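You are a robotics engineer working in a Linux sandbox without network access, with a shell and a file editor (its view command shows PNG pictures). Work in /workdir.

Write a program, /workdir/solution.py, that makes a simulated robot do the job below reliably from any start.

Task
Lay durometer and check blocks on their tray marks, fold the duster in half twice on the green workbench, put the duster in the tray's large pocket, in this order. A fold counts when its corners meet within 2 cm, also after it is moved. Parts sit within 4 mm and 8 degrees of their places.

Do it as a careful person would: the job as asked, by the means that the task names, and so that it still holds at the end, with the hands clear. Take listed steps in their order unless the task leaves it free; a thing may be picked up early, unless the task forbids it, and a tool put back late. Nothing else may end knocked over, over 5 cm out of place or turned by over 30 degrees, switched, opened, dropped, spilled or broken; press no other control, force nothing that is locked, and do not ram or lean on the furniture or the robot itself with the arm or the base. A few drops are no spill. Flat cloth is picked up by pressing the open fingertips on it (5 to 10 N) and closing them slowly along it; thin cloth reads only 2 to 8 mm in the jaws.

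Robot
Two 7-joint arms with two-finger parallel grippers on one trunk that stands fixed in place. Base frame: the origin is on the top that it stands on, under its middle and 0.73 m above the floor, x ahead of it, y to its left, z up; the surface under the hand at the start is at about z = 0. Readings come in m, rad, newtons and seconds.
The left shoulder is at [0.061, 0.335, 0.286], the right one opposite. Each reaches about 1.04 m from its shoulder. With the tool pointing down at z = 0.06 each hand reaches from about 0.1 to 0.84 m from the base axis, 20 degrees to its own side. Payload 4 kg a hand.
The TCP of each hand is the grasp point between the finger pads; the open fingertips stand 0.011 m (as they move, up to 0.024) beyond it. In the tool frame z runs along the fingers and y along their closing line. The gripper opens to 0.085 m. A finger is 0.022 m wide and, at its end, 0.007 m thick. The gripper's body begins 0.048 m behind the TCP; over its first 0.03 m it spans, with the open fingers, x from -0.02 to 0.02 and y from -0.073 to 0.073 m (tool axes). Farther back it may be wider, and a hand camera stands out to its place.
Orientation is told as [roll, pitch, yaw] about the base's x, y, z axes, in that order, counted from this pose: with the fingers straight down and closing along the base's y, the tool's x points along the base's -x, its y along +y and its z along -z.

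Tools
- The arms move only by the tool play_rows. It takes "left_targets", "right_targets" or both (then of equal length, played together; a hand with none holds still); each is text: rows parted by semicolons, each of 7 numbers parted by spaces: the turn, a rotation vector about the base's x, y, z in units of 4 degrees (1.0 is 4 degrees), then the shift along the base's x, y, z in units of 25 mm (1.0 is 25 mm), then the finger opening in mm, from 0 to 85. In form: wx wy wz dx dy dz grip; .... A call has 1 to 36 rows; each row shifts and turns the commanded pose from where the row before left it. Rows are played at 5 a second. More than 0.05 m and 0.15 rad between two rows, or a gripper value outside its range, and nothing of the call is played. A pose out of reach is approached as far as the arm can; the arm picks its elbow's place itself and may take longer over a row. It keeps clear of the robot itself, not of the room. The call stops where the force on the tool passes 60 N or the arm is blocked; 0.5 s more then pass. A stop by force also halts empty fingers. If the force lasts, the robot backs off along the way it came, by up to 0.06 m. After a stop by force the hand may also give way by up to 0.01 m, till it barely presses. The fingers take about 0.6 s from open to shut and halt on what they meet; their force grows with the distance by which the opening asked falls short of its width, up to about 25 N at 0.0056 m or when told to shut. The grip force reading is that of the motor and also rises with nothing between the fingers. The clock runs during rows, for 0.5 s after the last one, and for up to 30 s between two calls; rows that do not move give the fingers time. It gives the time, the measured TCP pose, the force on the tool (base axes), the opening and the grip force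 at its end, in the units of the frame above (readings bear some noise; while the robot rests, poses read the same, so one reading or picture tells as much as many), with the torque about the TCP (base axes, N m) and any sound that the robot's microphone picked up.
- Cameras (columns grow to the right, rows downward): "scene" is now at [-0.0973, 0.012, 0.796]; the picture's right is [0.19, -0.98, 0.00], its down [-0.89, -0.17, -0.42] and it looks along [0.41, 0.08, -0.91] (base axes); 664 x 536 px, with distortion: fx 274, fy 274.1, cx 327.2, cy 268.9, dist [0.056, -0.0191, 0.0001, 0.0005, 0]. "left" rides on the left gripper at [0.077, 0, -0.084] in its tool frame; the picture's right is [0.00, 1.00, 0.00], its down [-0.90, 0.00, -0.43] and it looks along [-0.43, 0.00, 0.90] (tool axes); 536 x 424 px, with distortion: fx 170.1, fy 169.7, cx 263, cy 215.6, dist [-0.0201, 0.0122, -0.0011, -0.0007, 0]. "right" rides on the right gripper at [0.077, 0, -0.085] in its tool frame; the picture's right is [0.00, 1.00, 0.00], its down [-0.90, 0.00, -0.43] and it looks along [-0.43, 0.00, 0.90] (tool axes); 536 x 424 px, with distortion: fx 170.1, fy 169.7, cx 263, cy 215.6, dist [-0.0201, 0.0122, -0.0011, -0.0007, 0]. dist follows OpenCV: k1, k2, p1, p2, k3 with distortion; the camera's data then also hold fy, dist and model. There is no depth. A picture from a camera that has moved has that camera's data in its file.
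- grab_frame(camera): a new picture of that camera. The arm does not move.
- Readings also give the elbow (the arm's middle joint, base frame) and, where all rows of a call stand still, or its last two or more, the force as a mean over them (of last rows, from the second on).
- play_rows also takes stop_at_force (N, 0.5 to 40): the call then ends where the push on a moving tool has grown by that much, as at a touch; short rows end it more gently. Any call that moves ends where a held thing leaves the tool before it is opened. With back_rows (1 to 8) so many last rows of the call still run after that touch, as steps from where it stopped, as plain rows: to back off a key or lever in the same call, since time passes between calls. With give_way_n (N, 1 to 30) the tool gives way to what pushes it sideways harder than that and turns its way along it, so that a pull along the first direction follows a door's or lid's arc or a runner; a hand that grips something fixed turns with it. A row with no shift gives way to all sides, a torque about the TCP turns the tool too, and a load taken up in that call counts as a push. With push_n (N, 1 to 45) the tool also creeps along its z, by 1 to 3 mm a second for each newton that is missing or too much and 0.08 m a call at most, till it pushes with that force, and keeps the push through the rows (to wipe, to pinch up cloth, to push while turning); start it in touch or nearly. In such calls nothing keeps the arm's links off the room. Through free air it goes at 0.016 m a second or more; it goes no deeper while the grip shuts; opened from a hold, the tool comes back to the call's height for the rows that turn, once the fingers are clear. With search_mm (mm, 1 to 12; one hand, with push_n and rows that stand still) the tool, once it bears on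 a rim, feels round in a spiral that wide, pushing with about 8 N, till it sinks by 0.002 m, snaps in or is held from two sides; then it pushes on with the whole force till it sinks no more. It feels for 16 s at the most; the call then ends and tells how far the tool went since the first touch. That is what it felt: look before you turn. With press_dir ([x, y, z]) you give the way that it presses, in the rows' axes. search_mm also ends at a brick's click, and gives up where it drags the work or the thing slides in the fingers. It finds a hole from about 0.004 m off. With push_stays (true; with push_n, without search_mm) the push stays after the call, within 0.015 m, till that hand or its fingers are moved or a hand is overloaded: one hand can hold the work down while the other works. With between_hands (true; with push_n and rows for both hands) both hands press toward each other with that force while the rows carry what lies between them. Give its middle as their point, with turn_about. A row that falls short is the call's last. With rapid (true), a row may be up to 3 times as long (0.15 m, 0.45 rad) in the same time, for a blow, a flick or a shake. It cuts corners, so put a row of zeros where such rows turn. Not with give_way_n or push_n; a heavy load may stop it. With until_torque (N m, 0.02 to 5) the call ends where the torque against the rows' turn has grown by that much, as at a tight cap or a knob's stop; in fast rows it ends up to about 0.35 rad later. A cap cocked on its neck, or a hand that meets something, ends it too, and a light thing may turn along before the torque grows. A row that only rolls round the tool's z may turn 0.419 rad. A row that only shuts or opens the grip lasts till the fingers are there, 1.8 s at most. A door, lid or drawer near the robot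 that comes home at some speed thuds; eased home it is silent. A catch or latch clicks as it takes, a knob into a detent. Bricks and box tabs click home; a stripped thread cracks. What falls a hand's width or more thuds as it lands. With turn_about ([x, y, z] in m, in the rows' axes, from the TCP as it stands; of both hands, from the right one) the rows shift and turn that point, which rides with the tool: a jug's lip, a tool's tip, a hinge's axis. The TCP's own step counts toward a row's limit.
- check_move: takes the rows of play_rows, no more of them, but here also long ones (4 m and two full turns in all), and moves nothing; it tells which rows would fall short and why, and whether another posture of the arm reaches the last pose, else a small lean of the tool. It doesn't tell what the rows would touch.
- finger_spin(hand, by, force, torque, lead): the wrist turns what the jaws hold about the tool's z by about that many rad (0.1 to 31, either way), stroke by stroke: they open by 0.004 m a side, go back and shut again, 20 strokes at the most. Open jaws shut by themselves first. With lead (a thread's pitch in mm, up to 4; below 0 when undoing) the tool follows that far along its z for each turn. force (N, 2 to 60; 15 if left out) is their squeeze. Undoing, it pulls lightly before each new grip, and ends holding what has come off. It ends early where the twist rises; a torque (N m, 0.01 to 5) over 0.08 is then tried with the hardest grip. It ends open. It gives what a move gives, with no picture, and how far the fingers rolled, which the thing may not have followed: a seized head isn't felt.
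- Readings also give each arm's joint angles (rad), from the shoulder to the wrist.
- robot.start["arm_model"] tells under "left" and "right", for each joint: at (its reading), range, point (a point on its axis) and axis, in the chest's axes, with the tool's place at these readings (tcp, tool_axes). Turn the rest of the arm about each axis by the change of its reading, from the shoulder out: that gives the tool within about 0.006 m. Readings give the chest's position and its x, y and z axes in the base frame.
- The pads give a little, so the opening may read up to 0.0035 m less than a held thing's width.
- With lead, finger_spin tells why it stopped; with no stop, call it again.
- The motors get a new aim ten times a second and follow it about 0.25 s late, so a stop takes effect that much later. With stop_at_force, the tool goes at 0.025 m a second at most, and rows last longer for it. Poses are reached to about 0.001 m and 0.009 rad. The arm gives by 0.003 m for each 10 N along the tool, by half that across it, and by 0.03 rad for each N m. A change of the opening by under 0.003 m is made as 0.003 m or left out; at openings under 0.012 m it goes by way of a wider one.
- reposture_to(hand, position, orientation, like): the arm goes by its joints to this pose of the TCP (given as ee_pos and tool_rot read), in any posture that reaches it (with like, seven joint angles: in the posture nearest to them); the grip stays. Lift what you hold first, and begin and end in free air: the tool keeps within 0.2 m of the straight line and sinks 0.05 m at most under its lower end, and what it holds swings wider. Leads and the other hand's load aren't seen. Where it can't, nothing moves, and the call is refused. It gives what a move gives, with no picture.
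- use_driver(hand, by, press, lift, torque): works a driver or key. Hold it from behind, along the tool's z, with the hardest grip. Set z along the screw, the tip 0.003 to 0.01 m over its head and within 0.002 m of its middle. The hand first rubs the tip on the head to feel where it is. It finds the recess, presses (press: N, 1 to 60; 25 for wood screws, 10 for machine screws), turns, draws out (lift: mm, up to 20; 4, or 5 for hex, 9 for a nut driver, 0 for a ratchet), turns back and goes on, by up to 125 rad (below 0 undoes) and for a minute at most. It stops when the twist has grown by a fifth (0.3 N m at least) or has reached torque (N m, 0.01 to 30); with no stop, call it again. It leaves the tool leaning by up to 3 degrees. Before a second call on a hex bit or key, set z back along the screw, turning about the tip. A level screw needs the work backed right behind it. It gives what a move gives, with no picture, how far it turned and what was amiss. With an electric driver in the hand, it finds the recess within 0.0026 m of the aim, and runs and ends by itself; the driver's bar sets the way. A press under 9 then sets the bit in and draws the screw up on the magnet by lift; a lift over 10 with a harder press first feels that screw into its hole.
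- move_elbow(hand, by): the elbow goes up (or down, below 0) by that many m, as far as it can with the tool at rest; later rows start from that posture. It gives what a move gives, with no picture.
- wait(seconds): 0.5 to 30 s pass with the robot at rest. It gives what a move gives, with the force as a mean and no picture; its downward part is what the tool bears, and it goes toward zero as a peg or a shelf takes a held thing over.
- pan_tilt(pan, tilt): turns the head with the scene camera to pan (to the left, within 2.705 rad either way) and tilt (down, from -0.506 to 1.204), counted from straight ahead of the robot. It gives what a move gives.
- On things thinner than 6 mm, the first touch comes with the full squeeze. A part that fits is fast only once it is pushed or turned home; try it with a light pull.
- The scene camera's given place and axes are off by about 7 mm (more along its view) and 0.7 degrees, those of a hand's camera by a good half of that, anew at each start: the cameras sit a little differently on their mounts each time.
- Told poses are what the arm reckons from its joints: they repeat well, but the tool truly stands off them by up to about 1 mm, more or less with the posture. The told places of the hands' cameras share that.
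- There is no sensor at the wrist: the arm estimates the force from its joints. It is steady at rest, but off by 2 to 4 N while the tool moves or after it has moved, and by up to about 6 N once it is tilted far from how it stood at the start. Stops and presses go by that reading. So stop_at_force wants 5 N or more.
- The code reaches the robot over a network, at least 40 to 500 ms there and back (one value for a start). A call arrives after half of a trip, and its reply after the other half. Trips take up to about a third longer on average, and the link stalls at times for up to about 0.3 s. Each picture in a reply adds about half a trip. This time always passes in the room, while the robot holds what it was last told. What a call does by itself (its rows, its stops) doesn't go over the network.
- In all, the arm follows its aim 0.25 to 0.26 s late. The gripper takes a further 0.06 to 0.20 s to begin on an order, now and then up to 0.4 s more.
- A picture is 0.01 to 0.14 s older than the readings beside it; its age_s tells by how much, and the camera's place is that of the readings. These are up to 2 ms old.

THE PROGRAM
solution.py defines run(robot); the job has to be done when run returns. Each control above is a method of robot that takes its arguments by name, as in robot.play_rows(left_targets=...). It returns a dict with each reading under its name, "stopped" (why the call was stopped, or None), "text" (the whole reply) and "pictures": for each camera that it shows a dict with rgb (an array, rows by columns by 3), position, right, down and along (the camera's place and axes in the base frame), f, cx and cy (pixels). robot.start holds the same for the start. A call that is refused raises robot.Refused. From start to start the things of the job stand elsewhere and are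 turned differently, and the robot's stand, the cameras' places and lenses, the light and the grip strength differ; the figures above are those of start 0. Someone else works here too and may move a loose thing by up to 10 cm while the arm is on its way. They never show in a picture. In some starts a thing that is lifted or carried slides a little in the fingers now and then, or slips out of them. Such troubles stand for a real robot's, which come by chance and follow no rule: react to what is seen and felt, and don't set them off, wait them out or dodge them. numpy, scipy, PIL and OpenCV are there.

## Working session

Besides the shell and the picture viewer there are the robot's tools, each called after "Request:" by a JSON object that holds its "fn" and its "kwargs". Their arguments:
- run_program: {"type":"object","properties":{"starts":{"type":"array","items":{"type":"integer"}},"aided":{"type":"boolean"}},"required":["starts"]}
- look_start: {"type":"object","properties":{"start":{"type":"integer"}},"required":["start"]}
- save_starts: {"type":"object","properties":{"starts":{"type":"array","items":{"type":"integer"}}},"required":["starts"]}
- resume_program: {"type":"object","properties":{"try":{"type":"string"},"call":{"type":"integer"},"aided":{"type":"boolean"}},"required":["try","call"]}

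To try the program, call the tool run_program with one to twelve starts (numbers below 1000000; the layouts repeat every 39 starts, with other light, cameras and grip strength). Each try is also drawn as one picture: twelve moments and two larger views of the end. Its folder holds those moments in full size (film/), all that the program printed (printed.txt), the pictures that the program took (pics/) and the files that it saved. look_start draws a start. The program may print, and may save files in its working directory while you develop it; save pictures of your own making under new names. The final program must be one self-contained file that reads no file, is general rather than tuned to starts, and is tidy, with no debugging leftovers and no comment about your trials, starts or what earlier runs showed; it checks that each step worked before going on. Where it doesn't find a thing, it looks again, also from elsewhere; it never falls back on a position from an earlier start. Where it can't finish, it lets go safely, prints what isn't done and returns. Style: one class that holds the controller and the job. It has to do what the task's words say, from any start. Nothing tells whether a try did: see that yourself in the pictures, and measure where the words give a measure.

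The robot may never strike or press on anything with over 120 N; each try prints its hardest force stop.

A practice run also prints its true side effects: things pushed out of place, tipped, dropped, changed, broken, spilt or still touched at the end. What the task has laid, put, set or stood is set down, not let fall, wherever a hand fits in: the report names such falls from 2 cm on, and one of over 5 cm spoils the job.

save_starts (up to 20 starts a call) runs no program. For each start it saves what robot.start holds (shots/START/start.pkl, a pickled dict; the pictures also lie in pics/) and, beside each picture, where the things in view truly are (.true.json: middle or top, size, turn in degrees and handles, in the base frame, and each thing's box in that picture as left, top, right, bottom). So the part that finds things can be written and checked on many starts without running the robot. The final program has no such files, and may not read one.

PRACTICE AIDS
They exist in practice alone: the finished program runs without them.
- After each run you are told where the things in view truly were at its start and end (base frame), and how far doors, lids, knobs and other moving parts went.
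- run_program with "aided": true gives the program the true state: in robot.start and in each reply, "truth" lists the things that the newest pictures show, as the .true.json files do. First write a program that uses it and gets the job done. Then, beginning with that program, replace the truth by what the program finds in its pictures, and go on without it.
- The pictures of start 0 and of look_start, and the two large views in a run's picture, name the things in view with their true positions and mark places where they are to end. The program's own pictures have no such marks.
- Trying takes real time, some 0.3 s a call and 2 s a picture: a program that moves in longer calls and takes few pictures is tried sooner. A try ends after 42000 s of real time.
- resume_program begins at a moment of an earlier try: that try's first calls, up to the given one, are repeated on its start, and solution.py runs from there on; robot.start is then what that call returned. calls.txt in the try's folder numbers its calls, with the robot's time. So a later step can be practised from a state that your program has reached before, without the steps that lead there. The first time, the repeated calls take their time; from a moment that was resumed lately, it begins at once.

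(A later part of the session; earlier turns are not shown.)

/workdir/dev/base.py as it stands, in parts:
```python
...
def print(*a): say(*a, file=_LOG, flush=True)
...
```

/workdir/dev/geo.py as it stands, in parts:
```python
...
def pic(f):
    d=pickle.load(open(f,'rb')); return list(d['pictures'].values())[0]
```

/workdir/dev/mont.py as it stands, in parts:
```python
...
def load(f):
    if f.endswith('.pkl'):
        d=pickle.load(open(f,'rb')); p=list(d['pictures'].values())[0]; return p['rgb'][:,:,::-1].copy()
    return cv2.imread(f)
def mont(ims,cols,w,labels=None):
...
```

View /workdir/v/a.png

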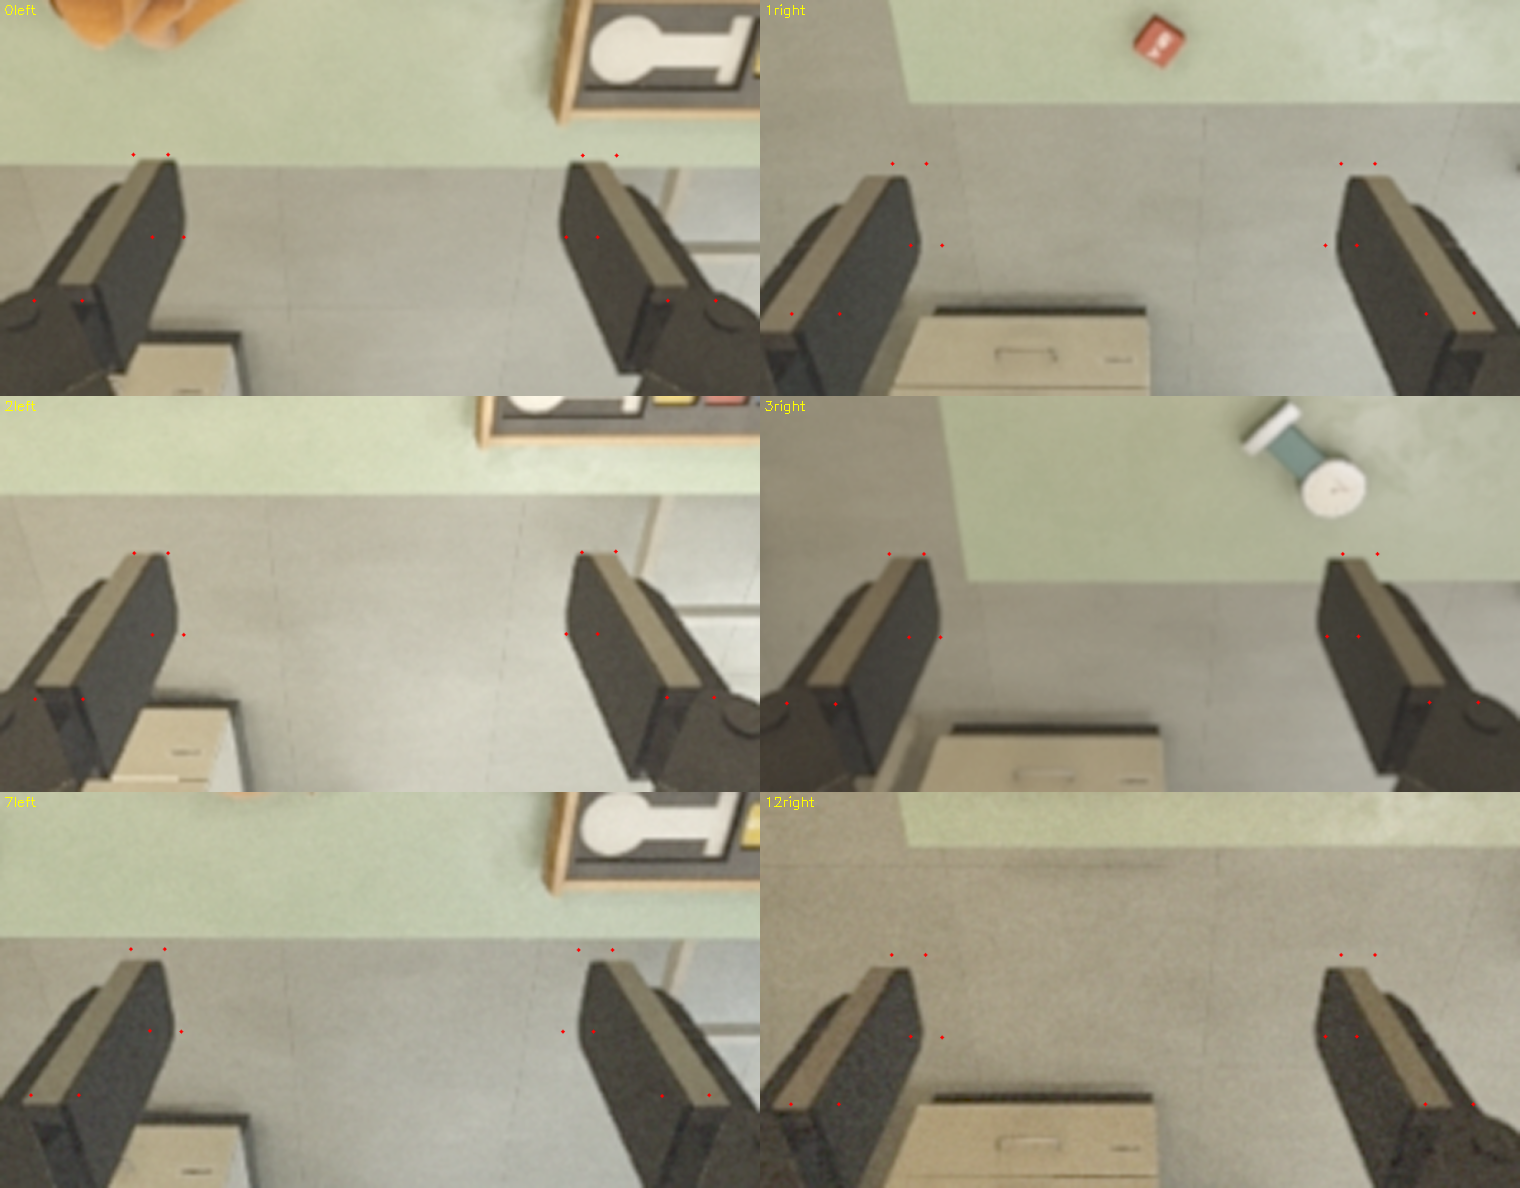

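```bash
cd /workdir; ls; ls src dev; cat src/a_head.py src/c_motion.py
```

```text
dev
pics
runs
shots
solution.py
src
start0
v
dev:
base.py
cl.py
e1.py
e10.py
e11.py
e12.py
e2.py
e3.py
e4.py
e5.py
e6.py
e7.py
e8.py
e9.py
enh.py
geo.py
hooks.py
jaw.py
mk.sh
mont.py
view.py
x1.py
x2.py
zoom.py

src:
a_head.py
c_motion.py
import math

import cv2
import numpy as np
from scipy.optimize import least_squares
from scipy.spatial.transform import Rotation

PI = math.pi
HANDS = ("left", "right")
DOWN = np.diag([-1.0, 1.0, -1.0])
UP = np.array([0.0, 0.0, 1.0])

# Robot
SHOULDER = {"left": np.array([0.061, 0.335, 0.286]), "right": np.array([0.061, -0.335, 0.286])}
UPPER_ARM, FOREARM, TOOL = 0.421, 0.314, 0.31
FINGER = 0.007


def wrap(angle, period=2 * PI):
    return (angle + period / 2) % period - period / 2


def unit(vector):
    vector = np.asarray(vector, float)
    return vector / max(np.linalg.norm(vector), 1e-9)


def heading(vector):
    return math.atan2(vector[1], vector[0])


def towards(angle):
    return np.array([math.cos(angle), math.sin(angle)])


def normal(vector):
    return np.array([-vector[1], vector[0]])


def at(point, z):
    return np.array([point[0], point[1], z])


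def tip_depth(opening):
    """How far the fingertips stand beyond the TCP at this opening (mm)."""
    return 0.024 - 0.013 * (opening / 85.0) ** 2.3


def attitude(yaw, tilt):
    """Tool axes for a turn about the vertical followed by a lean (a level rotation vector)."""
    return (Rotation.from_rotvec([tilt[0], tilt[1], 0]) * Rotation.from_rotvec([0, 0, yaw])).as_matrix() @ DOWN


def way(position=None, yaw=None, grip=None, tilt=None):
    """A waypoint. What is left out stays as it is; the lean is then the least that reaches."""
    return position, yaw, grip, tilt


class Job:
    def __init__(self, robot):
        self.robot = robot
        self.state = dict(robot.start)
        self.grip = {hand: min(85.0, 1000 * robot.start[hand + "_width"]) for hand in HANDS}
        self.aim = {}
        self.setup()

    # ------------------------------------------------------------------ arms

    def position(self, hand):
        return np.array(self.state[hand + "_ee_pos"])

    def width(self, hand):
        return self.state[hand + "_width"]

    def azimuth(self, hand, point):
        return heading(np.asarray(point)[:2] - SHOULDER[hand][:2])

    def radius(self, hand, point):
        return np.linalg.norm(np.asarray(point)[:2] - SHOULDER[hand][:2])

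    def pose(self, hand):
        """Position, yaw and lean. The yaw is unwrapped so that it follows the last joint."""
        turn = Rotation.from_euler("xyz", self.state[hand + "_tool_rot"]).as_matrix()
        tilt = unit(np.cross(UP, turn[:, 2])) * math.acos(min(1.0, turn[2, 2]))
        yaw = heading((Rotation.from_rotvec(-tilt).as_matrix() @ turn)[:, 0])
        position = self.position(hand)
        azimuth = self.azimuth(hand, position)
        forearm = heading(position + TOOL * turn[:, 2] - self.state[hand + "_elbow"])
        roll = self.state[hand + "_joint angles"][6]
        guess = PI + azimuth + wrap(forearm - azimuth) + (-roll if hand == "left" else roll)
        return np.array([*position, guess + wrap(yaw - guess), tilt[0], tilt[1]])

    def easy_yaw(self, hand, point):
        """The yaw at which the last joint is in the middle of its range."""
        return self.azimuth(hand, point) + PI + (-0.35 if hand == "left" else 0.35)

    def yaw_for(self, hand, point, yaw, period=PI):
        """Of the equivalent yaws, one well within the wrist's range and near the present one."""
        easy, now = self.easy_yaw(hand, point), self.pose(hand)[3]
        choices = [yaw + k * period for k in range(-8, 9)]
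        return min(choices, key=lambda y: abs(y - now) + 20 * max(0.0, abs(y - easy) - 2.15))

    def strain(self, hand, position, tilt):
        """How far the wrist is outside the range that the arm reaches with ease, 0 inside."""
        along = attitude(0.0, tilt)[:, 2]
        wrist = np.asarray(position) - TOOL * along - SHOULDER[hand]
        level, span = math.hypot(wrist[0], wrist[1]), np.linalg.norm(wrist)
        bend = (span ** 2 + FOREARM ** 2 - UPPER_ARM ** 2) / (2 * span * FOREARM)
        slope = math.atan2(wrist[2], level) - math.acos(np.clip(bend, -1, 1))
        forearm = at(unit(wrist[:2]) * math.cos(slope), math.sin(slope))
        kink = math.acos(np.clip(forearm @ along, -1, 1))
        return max(0.0, 0.262 - span, span - 0.70, 0.2 * (kink - 1.85))

    def lean(self, hand, position, axis=None):
        """The least lean about the given level axis (else away from the shoulder) that reaches."""
        if axis is None:
            axis = -normal(towards(self.azimuth(hand, position)))
        tilts = [sign * angle * axis for angle in np.arange(0, 1.0, 0.02) for sign in (1, -1)]
        strains = []
        for tilt in tilts:
            strains.append(self.strain(hand, position[:3], tilt))
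            if strains[-1] == 0:
                break
        return tilts[int(np.argmin(strains))]

    def move(self, paths, step=0.045, turn=0.135, hold=0, pressing=False, **options):
        """Takes the hands through their waypoints together. True if they came to the last ones.

        A hand that presses on something lags its aim, so its rows count from that aim.
        """
        paths = {hand: path if isinstance(path, list) else [path] for hand, path in paths.items()}
        aim = {hand: self.aim[hand] if pressing else self.pose(hand) for hand in paths}
        rows = {hand: [] for hand in paths}
        for k in range(max(len(path) for path in paths.values())):
            goals, count = {}, 1
            for hand, path in paths.items():
                goal = aim[hand].copy()
                if k < len(path):
                    position, yaw, grip, tilt = path[k]
                    goal[:3] = goal[:3] if position is None else position
                    goal[3] = goal[3] if yaw is None else yaw
                    if tilt is not None or position is not None:
                        goal[4:] = self.lean(hand, goal) if tilt is None else tilt
                    self.grip[hand] = self.grip[hand] if grip is None else grip
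                goals[hand], change = goal, goal - aim[hand]
                length = step[k] if isinstance(step, list) else step
                count = max(count, math.ceil(np.linalg.norm(change[:3]) / length),
                            math.ceil(np.linalg.norm(change[3:]) / turn))
            for hand, goal in goals.items():
                poses = np.linspace(aim[hand], goal, count + 1)
                for a, b in zip(poses, poses[1:]):
                    spin = Rotation.from_matrix(attitude(b[3], b[4:]) @ attitude(a[3], a[4:]).T).as_rotvec()
                    rows[hand].append([*np.degrees(spin) / 4, *(b[:3] - a[:3]) / 0.025, self.grip[hand]])
                aim[hand] = goal
        for hand in rows:
            rows[hand] += [[0] * 6 + [self.grip[hand]]] * hold
        self.aim.update(aim)
        return self.play(rows, **options) and all(self.arrived(hand) for hand in paths)

    def play(self, rows, **options):
        for first in range(0, len(next(iter(rows.values()))), 36):
            targets = {hand + "_targets": ";".join(" ".join("%.4f" % v for v in row) for row in part[first:first + 36])
                       for hand, part in rows.items()}
            self.state.update(self.robot.play_rows(**targets, **options))
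            if self.state["stopped"]:
                return False
        return True

    def arrived(self, hand):
        miss = self.pose(hand) - self.aim[hand]
        return np.linalg.norm(miss[:3]) < 0.008 and np.abs(miss[3:]).max() < 0.06
```

```bash
cd /workdir; cat dev/hooks.py dev/mk.sh dev/x1.py; echo ------; cat dev/e12.py; echo -----; cat dev/geo.py dev/view.py
```

```text
# ---- dev hooks
import pickle, time
_LOG = open('log.txt', 'w'); _T0 = time.time(); _N = [0]
def log(*a): print(*a, file=_LOG, flush=True)
def mm(a): return '(' + ' '.join('%d' % round(1000 * v) for v in a) + ')'
def truth(j, name): return [t for t in j.state.get('truth', []) if t['name'] == name]
def snap(j, cam, tag='', quiet=False):
    r = j.robot.grab_frame(camera=cam); j.state.update(r)
    pickle.dump(dict(j.state), open('snap_%03d_%s_%s.pkl' % (_N[0], cam, tag), 'wb')); _N[0] += 1
    d = truth(j, 'duster')
    if d:
        if not quiet: log('snap', _N[0] - 1, tag, ' '.join(mm(c) for c in d[0]['own_corners']), d[0]['lies_open'])
        return np.array(d[0]['own_corners'])
def show(j, tag, h): log(tag, 't', j.state['t'], h, mm(j.position(h)), 'F', j.state[h + '_contact_force'], 'w', j.width(h), j.state[h + '_grasp_force'])
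_move = Job.move
def move(j, paths, **kw):
    ok = _move(j, paths, **kw)
    if not ok and 'stop_at_force' not in kw:
        log('  SHORT t', j.state['t'], j.state['stopped'], [l for l in j.state['text'].split('\n') if 'short' in l or 'reach' in l][:2])
        for h in paths: log('   ', h, 'miss', (j.pose(h) - j.aim[h]).round(3), 'aim', j.aim[h].round(3), j.state[h + '_joint angles'])
    return ok
Job.move = move
#!/bin/bash
# mk.sh exp "extra line"
cd /workdir; (cat src/[a-y]_*.py dev/hooks.py dev/$1.py; echo "$2") > solution.py
Job.setup = lambda j: None
def pinch(j, spots, w, t0, t1, press, n=5):
    def P(h, ww, dz):
        p, u, y = spots[h]; th = math.radians(t1 + (t0 - t1) * ww / w); t = -normal(u) * th
        return way(at(p + u * w / 2000, (ww / 2000 + FINGER) * math.sin(th) + dz) - attitude(0, t)[:, 2] * tip_depth(ww), y, ww, t)
    j.move({h: [P(h, w, 0.04), P(h, w, 0.006), P(h, w, -0.002)] for h in spots}, step=[0.045, 0.03, 0.004], hold=1)
    dz = {h: j.position(h)[2] - P(h, w, 0)[0][2] for h in spots}
    for h in spots: show(j, 'down dz %.1f' % (dz[h] * 1000), h)
    j.move({h: [P(h, ww, dz[h] - press) for ww in np.linspace(w, 6, n + 1)[1:]] + [P(h, 0, dz[h] + 0.001)] for h in spots}, pressing=True, hold=1)
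    for h in spots: show(j, 'shut', h)
def run(robot):
    j = Job(robot); j.grip = {h: 22 for h in HANDS}
    w, off, t0, t1, press = VAR
    C = snap(j, 'left', 'pre')
    idx = {'left': [1, 2], 'right': [0, 3]}; U = {'left': unit([-1, -1]), 'right': unit([-1, 1])}; spots = {}
    for h in HANDS:
        u = U[h]; c = C[idx[h], :2]; m = c.mean(0) if h == 'left' else c[1] + [-0.004, 0]; p = m + u * (((c - m) @ u).min() - off)
        spots[h] = (p, u, j.yaw_for(h, p, heading(u) - PI / 2))
    pinch(j, spots, w, t0, t1, press)
    q = {h: j.position(h) for h in HANDS}
    j.move({h: way(q[h] + [-0.02, 0, 0.04]) for h in HANDS}); D = snap(j, 'left', 'up'); snap(j, 'right', 'up')
    wd = {h: j.width(h) for h in HANDS}; held = {h: [mm(c - j.position(h) + [0, 0, 0.025]) for c in D[idx[h]]] for h in HANDS}
    j.move({h: [way(q[h] + [0.01, 0, 0.012]), way(grip=22), way(q[h] + [0.01, 0, 0.015]), way(q[h] + [0.01, 0, 0.03]), way(q[h] + [0.01, 0, 0.08])] for h in HANDS}, step=0.03)
    E = snap(j, 'left', 'rel'); snap(j, 'right', 'rel')
    for h in HANDS: print(VAR, h, 'w', wd[h], 'held', *held[h], 'gap before', mm(C[idx[h][0]] - C[idx[h][1]]), 'after', mm(E[idx[h][0]] - E[idx[h][1]]), 'bottom at', mm(E[idx[h][1]] - q[h] - [0.01, 0, -q[h][2]]))
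------
def go(b, paths, **kw): b.move({h: [(p, None, None) for p in ps] for h, ps in paths.items()}, **kw)
def letgo(b, hs, w=22, up=0.1):
    q = {h: b.pos(h) for h in hs}
    b.move({h: [(None, None, w), (q[h] + [0, 0, 0.003], None, w), (q[h] + [0, 0, 0.015], None, w), (q[h] + [0, 0, up], None, w)] for h in hs}, step=0.03)
def shop(b, ends, d, L, idx, off, z1):
    hs = list(ends); d = np.array(d, float)
    def at(pts): return {h: [P(ends[h] + d * s, z + 0.024) for s, z in pts] for h in hs}
    q = {h: b.pos(h) for h in hs}
    go(b, {h: [P(q[h][:2] + d * 0.05, 0.12), P(q[h][:2] + d * 0.1, 0.3), P(ends[h] - d * 0.08, L + 0.06)] for h in hs}, step=0.035, hold=3)
    TC(b, 'scene', 'hang')
    go(b, at([(-0.05, L + 0.012), (0.01, L - 0.01), (0.21, L - 0.2)]), step=0.035)
    C = TC(b, 'left', 'half'); b.snap('right', 'half')
    goal = {h: C[idx[h], :2].mean(0) + off[h] for h in hs}
    go(b, {h: [P(goal[h] + d * s, z + 0.024) for s, z in [(0.17, 0.13), (0.13, 0.125), (0.02, z1 + 0.012), (0, z1)]] for h in hs}, step=0.03)
    TC(b, 'left', 'over')
    letgo(b, hs)
    C = TC(b, 'left', 'fold'); b.snap('right', 'fold')
    return C
def run(robot):
    b = Base(robot); b.grip = {h: 0 for h in HANDS}
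    go(b, {h: [b.pos(h) + [0, 0, 0.006]] for h in HANDS}); letgo(b, HANDS)
    C = TC(b, 'left', 'flat')
    U = {'left': unit([-1, -1]), 'right': unit([-1, 1])}; I = {'left': 1, 'right': 0}
    scoop(b, {h: (C[I[h], :2] - 0.004 * U[h], U[h], b.yaw_for(h, C[I[h]], ang(U[h]) - PI / 2)) for h in HANDS}, 40, 0, 0.0015, 0.5, T=0.001, above=0.03, n=3)
    TC(b, 'left', 'pinch')
    C = shop(b, {'left': np.array([0.55, 0.172]), 'right': np.array([0.55, -0.128])}, [-1, 0], 0.30, {'left': [2], 'right': [3]}, {'left': [-0.015, -0.015], 'right': [-0.015, 0.015]}, 0.012)
    u = unit([-1, -1]); c = C[[1, 2], :2]; m = c.mean(0); p = m + u * (((c - m) @ u).min() - 0.004)
    v = np.array([0, -1.0]); pn = np.array([C[2, 0] - 0.14, c[:, 1].max() + 0.004])
    b.move({'left': (P(pn + [-0.02, 0.05], 0.13), 0, 40), 'right': (P(p + [0, -0.05], 0.13), 0.75 * PI, 40)})
    scoop(b, {'right': (p, u, 0.75 * PI), 'left': (pn, v, 0)}, 40, 0, 0.002, 0.5, above=0.03, n=3)
    TC(b, 'left', 'pinch2')
    w = b.pos('right')[0] - b.pos('left')[0]
    C = shop(b, {'right': np.array([0.53, 0.15]), 'left': np.array([0.53 - w, 0.15])}, [0, -1], 0.31, {'left': [0, 3], 'right': [0, 3]}, {'left': [-0.015 - w, -0.015], 'right': [-0.015, -0.015]}, 0.014)
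    m = C[:, :2].mean(0); p = m + [-0.08, -0.166]; v = np.array([0, 1.0])
    b.move({'right': ([0.4, -0.35, 0.25], None, None)}); b.move({'left': (P(p, 0.15), PI, 55)}); TC(b, 'left', 'before')
    scoop(b, {'left': (p, v, PI)}, 55, 0, 0.001, 0.5, T=0.004, above=0.03, n=3)
    q = b.pos('left'); T = np.array([0.367, 0.345])
    go(b, {'left': [q + [0, 0.03, 0.06], q + [0, 0.1, 0.2], P(T + [0, 0.09], 0.22)]}, step=0.03, hold=3); TC(b, 'scene', 'carry')
    go(b, {'left': [P(T + [0, y], z + 0.032) for y, z in [(0.09, 0.15), (0.06, 0.125), (-0.05, 0.025), (-0.065, 0.012)]]}, step=0.03)
    letgo(b, ['left'], 30, 0.15); TC(b, 'left', 'end')
-----
import numpy as np,cv2,pickle
def cam(p):
    R=np.array([p['right'],p['down'],p['along']],float)
    u,_,vt=np.linalg.svd(R); R=u@vt
    K=np.array([[p['f'],0,p['cx']],[0,p['fy'],p['cy']],[0,0,1]])
    return K,np.array(p['dist'],float),R,np.array(p['position'],float)
def proj(p,X):
    K,D,R,C=cam(p); Y=(np.asarray(X,float).reshape(-1,3)-C)@R.T
    x=Y[:,0]/Y[:,2]; y=Y[:,1]/Y[:,2]; r2=x*x+y*y; k=1+D[0]*r2+D[1]*r2*r2
    xd=x*k+2*D[2]*x*y+D[3]*(r2+2*x*x); yd=y*k+D[2]*(r2+2*y*y)+2*D[3]*x*y
    return np.stack([K[0,0]*xd+K[0,2],K[1,1]*yd+K[1,2]],1)
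def ortho(p,c,half,z,res):
    nx=int(2*half[0]/res); ny=int(2*half[1]/res)
    X,Y=np.meshgrid(c[0]+(np.arange(nx)-(nx-1)/2)*res,c[1]+(np.arange(ny)-(ny-1)/2)*res,indexing='ij')
    uv=proj(p,np.stack([X,Y,np.full_like(X,z)],-1)).reshape(nx,ny,2).astype(np.float32)
    return cv2.remap(p['rgb'],uv[...,0],uv[...,1],cv2.INTER_CUBIC)
def pic(f):
    d=pickle.load(open(f,'rb')); return list(d['pictures'].values())[0]
import sys,glob; sys.path.insert(0,'/workdir/dev')
from geo import *; from mont import *
cols,w=int(sys.argv[1]),int(sys.argv[2])
ims=[];lab=[]
for f in sys.argv[3:]:
    d=pickle.load(open(f,'rb')); p=pic(f)
    im=p['rgb'][:,:,::-1].copy()
    for du in [t for t in d.get('truth',[]) if t['name']=='duster']:
        for k,q in enumerate(proj(p,du['own_corners'])):
            if np.abs(q).max()<2000: cv2.circle(im,tuple(np.round(q).astype(int)),3,(255,0,0),1)
    im=im[:380,120:580] if im.shape[1]>600 else im[:330]
    ims.append(im); lab.append(f.split('start',1)[1][:-4].replace('snap_',''))
cv2.imwrite('/workdir/v/a.png',mont(ims,cols,w,lab))
```

```bash
cd /workdir; cat dev/mont.py dev/x2.py dev/e5.py dev/e6.py; ls runs; python3 -c "
import json
print(json.dumps(json.load(open('shots/0/pics/'+[f for f in __import__('os').listdir('shots/0/pics') if 'scene' in f and 'true' in f][0])),indent=0)[:4000])"
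```

```text
import sys,cv2,numpy as np,pickle
def load(f):
    if f.endswith('.pkl'):
        d=pickle.load(open(f,'rb')); p=list(d['pictures'].values())[0]; return p['rgb'][:,:,::-1].copy()
    return cv2.imread(f)
def mont(ims,cols,w,labels=None):
    out=[]
    h=max(int(i.shape[0]*w/i.shape[1]) for i in ims)
    for k,i in enumerate(ims):
        j=cv2.resize(i,(w,int(i.shape[0]*w/i.shape[1])),interpolation=cv2.INTER_AREA if w<i.shape[1] else cv2.INTER_CUBIC)
        c=np.zeros((h,w,3),np.uint8); c[:j.shape[0]]=j
        if labels: cv2.putText(c,labels[k],(4,14),0,0.45,(0,255,255),1)
        out.append(c)
    while len(out)%cols: out.append(np.zeros_like(out[0]))
    return np.vstack([np.hstack(out[i:i+cols]) for i in range(0,len(out),cols)])
if __name__=='__main__':
    cols,w=int(sys.argv[1]),int(sys.argv[2]); fs=sys.argv[3:]
    cv2.imwrite('/workdir/v/a.png',mont([load(f) for f in fs],cols,w,[f.split('/')[-1][:-4] for f in fs]))
Job.setup = lambda j: None
def run(robot):
    j = Job(robot); j.grip = {h: 22 for h in HANDS}
    w = 42; C = snap(j, 'left', 'pre')
    idx = {'left': [1, 2], 'right': [0, 3]}; U = {'left': unit([-1, -1]), 'right': unit([-1, 1])}; spots = {}
    for h in HANDS:
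        u = U[h]; p = C[idx[h][1], :2] - u * 0.004
        spots[h] = (p, u, j.yaw_for(h, p, heading(u) - PI / 2))
    def P(h, ww, dz):
        p, u, y = spots[h]; th = math.radians(TH[h]); t = -normal(u) * th
        return way(at(p + u * w / 2000, (ww / 2000 + FINGER) * math.sin(th) + dz) - attitude(0, t)[:, 2] * tip_depth(ww), y, ww, t)
    j.move({h: [P(h, w, 0.04), P(h, w, 0.006), P(h, w, -0.003)] for h in spots}, step=[0.045, 0.03, 0.004], hold=1)
    for ww in (42, 35, 28, 21, 13, 0):
        j.move({h: P(h, ww, -0.003 if ww else 0) for h in spots}, pressing=True, hold=1)
        D = snap(j, 'left', 'w%d' % ww); snap(j, 'right', 'w%d' % ww)
        for h in HANDS:
            u = U[h]; m = spots[h][0] + u * w / 2000
            log(ww, h, 'w', j.width(h), 'dz %.1f' % (1000 * (j.position(h)[2] - P(h, j.width(h) * 1000, 0)[0][2])), 'F', j.state[h + '_contact_force'][2], 'T %.2f' % (np.array(j.state[h + '_wrist_torque'][:2]) @ normal(u)), [mm([(c[:2] - m) @ u, (c[:2] - m) @ normal(u), c[2]]) for c in D[idx[h]]])
    q = {h: j.position(h) for h in HANDS}
    j.move({h: way(q[h] + [-0.02, 0, 0.04]) for h in HANDS}); D = snap(j, 'left', 'up'); snap(j, 'right', 'up')
    print({h: [mm(c - j.position(h) + [0, 0, 0.025]) for c in D[idx[h]]] for h in HANDS})
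def run(robot):
    b = Base(robot)
    C, m = corners(b, 'begin')
    idx = {'left': 1, 'right': 0}; s = {'left': -1, 'right': 1}
    spec = {h: (C[idx[h]][:2] + 0.012 * np.array([-1, s[h]]), ang([-1, s[h]])) for h in HANDS}
    pinch(b, spec, 40)
    X = 0.15; yw = 0.01; hw = 0.157
    def both(*pts, **kw): b.move({h: [([x, yw - s[h] * hw, z], None, None) for x, z in pts] for h in HANDS}, **kw)
    both((0.42, 0.1), (0.25, 0.39), (X, 0.39), step=0.035, hold=2)
    for h in HANDS: b.show('up', h)
    corners(b, 'up')
    both((X + 0.03, 0.34), (X + 0.09, 0.32), (X + 0.39, 0.04), (X + 0.42, 0.03), step=0.035)
    corners(b, 'down')
    release(b, HANDS, up=0.2)
    C, m = corners(b, 'laid', 'left'); print(sides(C))
    h = 'right'
    for k, (d, ins, w) in enumerate([(0.05, 0.015, 40), (0.065, 0.015, 40), (0.08, 0.015, 40), (0.095, 0.015, 40), (0.11, 0.022, 50), (0.125, 0.03, 40)]):
        u = unit((C[3] - C[0])[:2]); v = unit((C[1] - C[0])[:2])
        p = C[0][:2] + d * u + ins * v
        pinch(b, {h: (p, ang(v))}, w, above=0.045)
        q = b.pos(h)
        b.move({h: (q + [0, -0.005, 0.03], None, None)}); b.show('edge %s %s %s' % (d, ins, w), h)
        corners(b, 'edge', 'right')
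        b.move({h: [(q + [0, -ins, 0.004], None, None), (None, None, w), (None, None, w), (None, None, w), (q + [0, -ins, 0.02], None, w)]})
        C, m = corners(b, 'after', 'right')
def run(robot):
    b = Base(robot); b.grip = {h: 0 for h in HANDS}
    C, m = corners(b, 'begin')
    s = {'left': -1, 'right': 1}
    goal = {'left': C[2][:2] + [0.008, -0.009], 'right': C[3][:2] + [0.008, 0.009]}
    b.move({h: [(p, None, None) for p in foldpath(b.pos(h), goal[h], 0.11)] for h in HANDS})
    corners(b, 'over', 'left'); b.snap('right', 'over')
    b.move({h: [(None, None, 30), (b.pos(h) + [0, 0, 0.02], None, 30), (b.pos(h) + [0, 0, 0.12], None, 30)] for h in HANDS}, step=0.03)
    C, m = corners(b, 'fold1', 'left'); b.snap('right', 'fold1')
    print('gaps', (C[1] - C[2]).round(3), (C[0] - C[3]).round(3))
    b.move({'left': ([0.4, 0.42, 0.25], None, None), 'right': ([0.34, -0.15, 0.1], PI, 40)})
    b.snap('scene', 'fold1')
    xm = (C[0][0] + C[3][0]) / 2 + 0.08
    p = np.array([xm, min(C[0][1], C[3][1]) + 0.017])
    pinch(b, {'right': (p, PI / 2)}, 40, n=2, gap=0.001)
    corners(b, 'pinch2', 'right')
    g = np.array([xm, (C[1][1] + C[2][1]) / 2 - 0.01])
    b.move({'right': [(q, None, None) for q in foldpath(b.pos('right'), g, 0.11, z1=0.038)]})
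    corners(b, 'over2', 'right'); b.snap('scene', 'over2')
    b.move({'right': [(None, None, 35), (b.pos('right') + [0, 0, 0.02], None, 35), (b.pos('right') + [0, -0.05, 0.15], None, 35)]}, step=0.03)
    C, m = corners(b, 'fold2', 'right')
    b.move({'right': ([0.4, -0.2, 0.25], None, None), 'left': ([xm, 0.15, 0.1], PI, 50)})
    p = np.array([xm, C[:, 1].max() - 0.02])
    pinch(b, {'left': (p, PI / 2)}, 50, n=2, gap=0.003)
    corners(b, 'pinch3', 'left')
    b.move({'left': [([xm, p[1] - 0.03, 0.1], None, None), ([xm, p[1], 0.24], None, None), ([0.367, 0.235, 0.235], None, None)]}, step=0.03, hold=2)
    corners(b, 'carry')
    b.move({'left': [([0.367, 0.25, 0.19], None, None), ([0.367, 0.29, 0.175], None, None), ([0.367, 0.41, 0.055], None, None), ([0.367, 0.425, 0.042], None, None)]}, step=0.03)
    corners(b, 'in', 'left')
    b.move({'left': [(None, None, 35), (b.pos('left') + [0, 0, 0.02], None, 35), (b.pos('left') + [0, -0.05, 0.15], None, 35)]}, step=0.03)
    corners(b, 'end', 'left')
003_start3
004_start0
005_start10
005_start20
005_start31
005_start5
006_start1
006_start11
006_start14
006_start22
006_start23
006_start25
006_start31
006_start7
007_start1
008_start1
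009_start1
010_start1
011_start1
012_start1
013_start1
014_start1
015_start1
016_start1
017_start1
018_start1
019_start1
020_start1
021_start1
022_start1
{
"time_s": 0.0,
"things": [
{
"name": "dial durometer",
"centre": [
0.496,
-0.39,
0.012
],
"size": [
0.103,
0.05,
0.024
],
"yaw": -127.0,
"tilt": 0,
"foot_top_z": [
0.0,
0.024
],
"box": [
468,
216,
503,
246
]
},
{
"name": "check block",
"centre": [
0.186,
-0.348,
0.01
],
"size": [
0.03,
0.03,
0.02
],
"yaw": -147.0,
"tilt": 0,
"foot_top_z": [
0.0,
0.02
],
"box": [
463,
312,
481,
327
]
},
{
"name": "check block",
"centre": [
0.278,
-0.361,
0.01
],
"size": [
0.03,
0.03,
0.02
],
"yaw": -57.0,
"tilt": 0,
"foot_top_z": [
0.0,
0.02
],
"box": [
467,
283,
484,
297
]
},
{
"name": "check block",
"centre": [
0.503,
-0.263,
0.01
],
"size": [
0.03,
0.03,
0.02
],
"yaw": 106.0,
"tilt": 0,
"foot_top_z": [
0.0,
0.02
],
"box": [
437,
217,
450,
228
]
},
{
"name": "duster",
"centre": [
0.424,
-0.053,
0.02
],
"corners": [
[
0.31,
-0.016,
0.018
],
[
0.398,
-0.152,
0.001
],
[
0.523,
-0.041,
0.001
],
[
0.409,
0.049,
0.017
]
],
"top_z": 0.055,
"own_corners": [
[
0.507,
-0.083,
0.021
],
[
0.476,
0.027,
0.001
],
[
0.422,
-0.005,
0.033
],
[
0.398,
-0.152,
0.001
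]
],
"lies_open": 0.25,
"box": [
347,
208,
410,
263
]
},
{
"name": "green workbench",
"top": [
0.27,
0.083,
0.0
],
"size": [
1.105,
0.68
],
"yaw": 90.0
},
{
"name": "tray's large pocket",
"top": [
0.367,
0.345,
0.008
],
"size": [
0.234,
0.208
],
"yaw": 90.0
},
{
"name": "wooden kit tray",
"centre": [
0.41,
0.345,
0.015
],
"size": [
0.25,
0.31,
0.03
],
"yaw": 90.0,
"tilt": 0,
"foot_top_z": [
0.0,
0.03
],
"box": [
206,
172,
307,
264
]
}
]
}
```

View /workdir/start0/pics/000_scene.png

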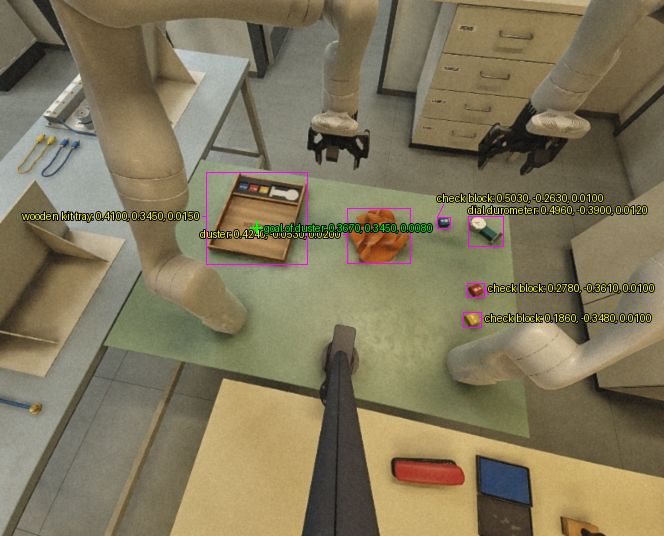

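```bash
cd /workdir/runs; ls 003_start3 004_start0 005_start10 005_start10/pics 004_start0/pics; ls ../v
```

```text
003_start3:
pics

004_start0:
calls.txt
film
film.png
pics
printed.txt
snap_000_left_tray.pkl
snap_001_right_dur.pkl
snap_002_left_tray.pkl
snap_003_right_red.pkl
snap_004_left_tray.pkl
snap_005_right_yel.pkl
snap_006_left_tray.pkl
snap_007_right_blue.pkl
snap_008_right_corner.pkl
snap_009_right_touch.pkl
snap_010_right_shut.pkl
snap_011_scene_hang.pkl
snap_012_left_hang.pkl
snap_013_right_hang.pkl
solution.py

004_start0/pics:
000_left.json
000_left.png
000_right.json
000_right.png
000_scene.json
000_scene.png
002_left.json
002_left.png
003_left.json
003_left.png
004_right.json
004_right.png
007_left.json
007_left.png
008_right.json
008_right.png
010_left.json
010_left.png
011_right.json
011_right.png
014_left.json
014_left.png
015_right.json
015_right.png
018_right.json
018_right.png
021_right.json
021_right.png
024_right.json
024_right.png
027_scene.json
027_scene.png
028_left.json
028_left.png
029_right.json
029_right.png

005_start10:
calls.txt
film
film.png
pics
printed.txt
snap_000_right_start.pkl
snap_001_scene_hang.pkl
snap_002_left_laid.pkl
snap_003_scene_hang.pkl
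snap_004_right_laid.pkl
solution.py

005_start10/pics:
000_left.json
000_left.png
000_right.json
000_right.png
000_scene.json
000_scene.png
001_right.json
001_right.png
006_scene.json
006_scene.png
010_left.json
010_left.png
017_scene.json
017_scene.png
021_right.json
021_right.png
a.png
sc0.png
sc12.png
sc18.png
sc24.png
sc30.png
sc36.png
sc6.png
```

```bash
cd /workdir/runs; python3 - <<'E'
import sys; sys.path.insert(0,'/workdir/dev')
from geo import *; from mont import *
import glob
fs=sorted(glob.glob('004_start0/snap_00[0-7]*.pkl'))
ims=[]
for f in fs:
    d=pickle.load(open(f,'rb')); p=pic(f); h='left' if 'left' in f else 'right'
    print(f, d[h+'_ee_pos'], d[h+'_tool_rot'])
    ims.append(p['rgb'][:,:,::-1])
cv2.imwrite('/workdir/v/a.png',mont([ims[i] for i in (0,1,2,3,4,7)],3,536))
E
```

```text
004_start0/snap_000_left_tray.pkl [0.5505, 0.3439, 0.12] [0.0, 0.002, 0.0]
004_start0/snap_001_right_dur.pkl [0.5153, -0.3903, 0.0805] [0.0, -0.002, 0.0]
004_start0/snap_002_left_tray.pkl [0.5596, 0.2855, 0.06] [0.0, 0.002, 0.001]
004_start0/snap_003_right_red.pkl [0.308, -0.361, 0.0494] [0.0, 0.0, 0.0]
004_start0/snap_004_left_tray.pkl [0.5598, 0.3655, 0.0601] [-0.002, 0.002, 0.0]
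004_start0/snap_005_right_yel.pkl [0.2792, -0.357, 0.05] [0.002, 0.01, 0.002]
004_start0/snap_006_left_tray.pkl [0.5309, 0.4049, 0.0597] [0.001, -0.007, 1.571]
004_start0/snap_007_right_blue.pkl [0.5327, -0.263, 0.0494] [-0.005, 0.0, 0.0]
```

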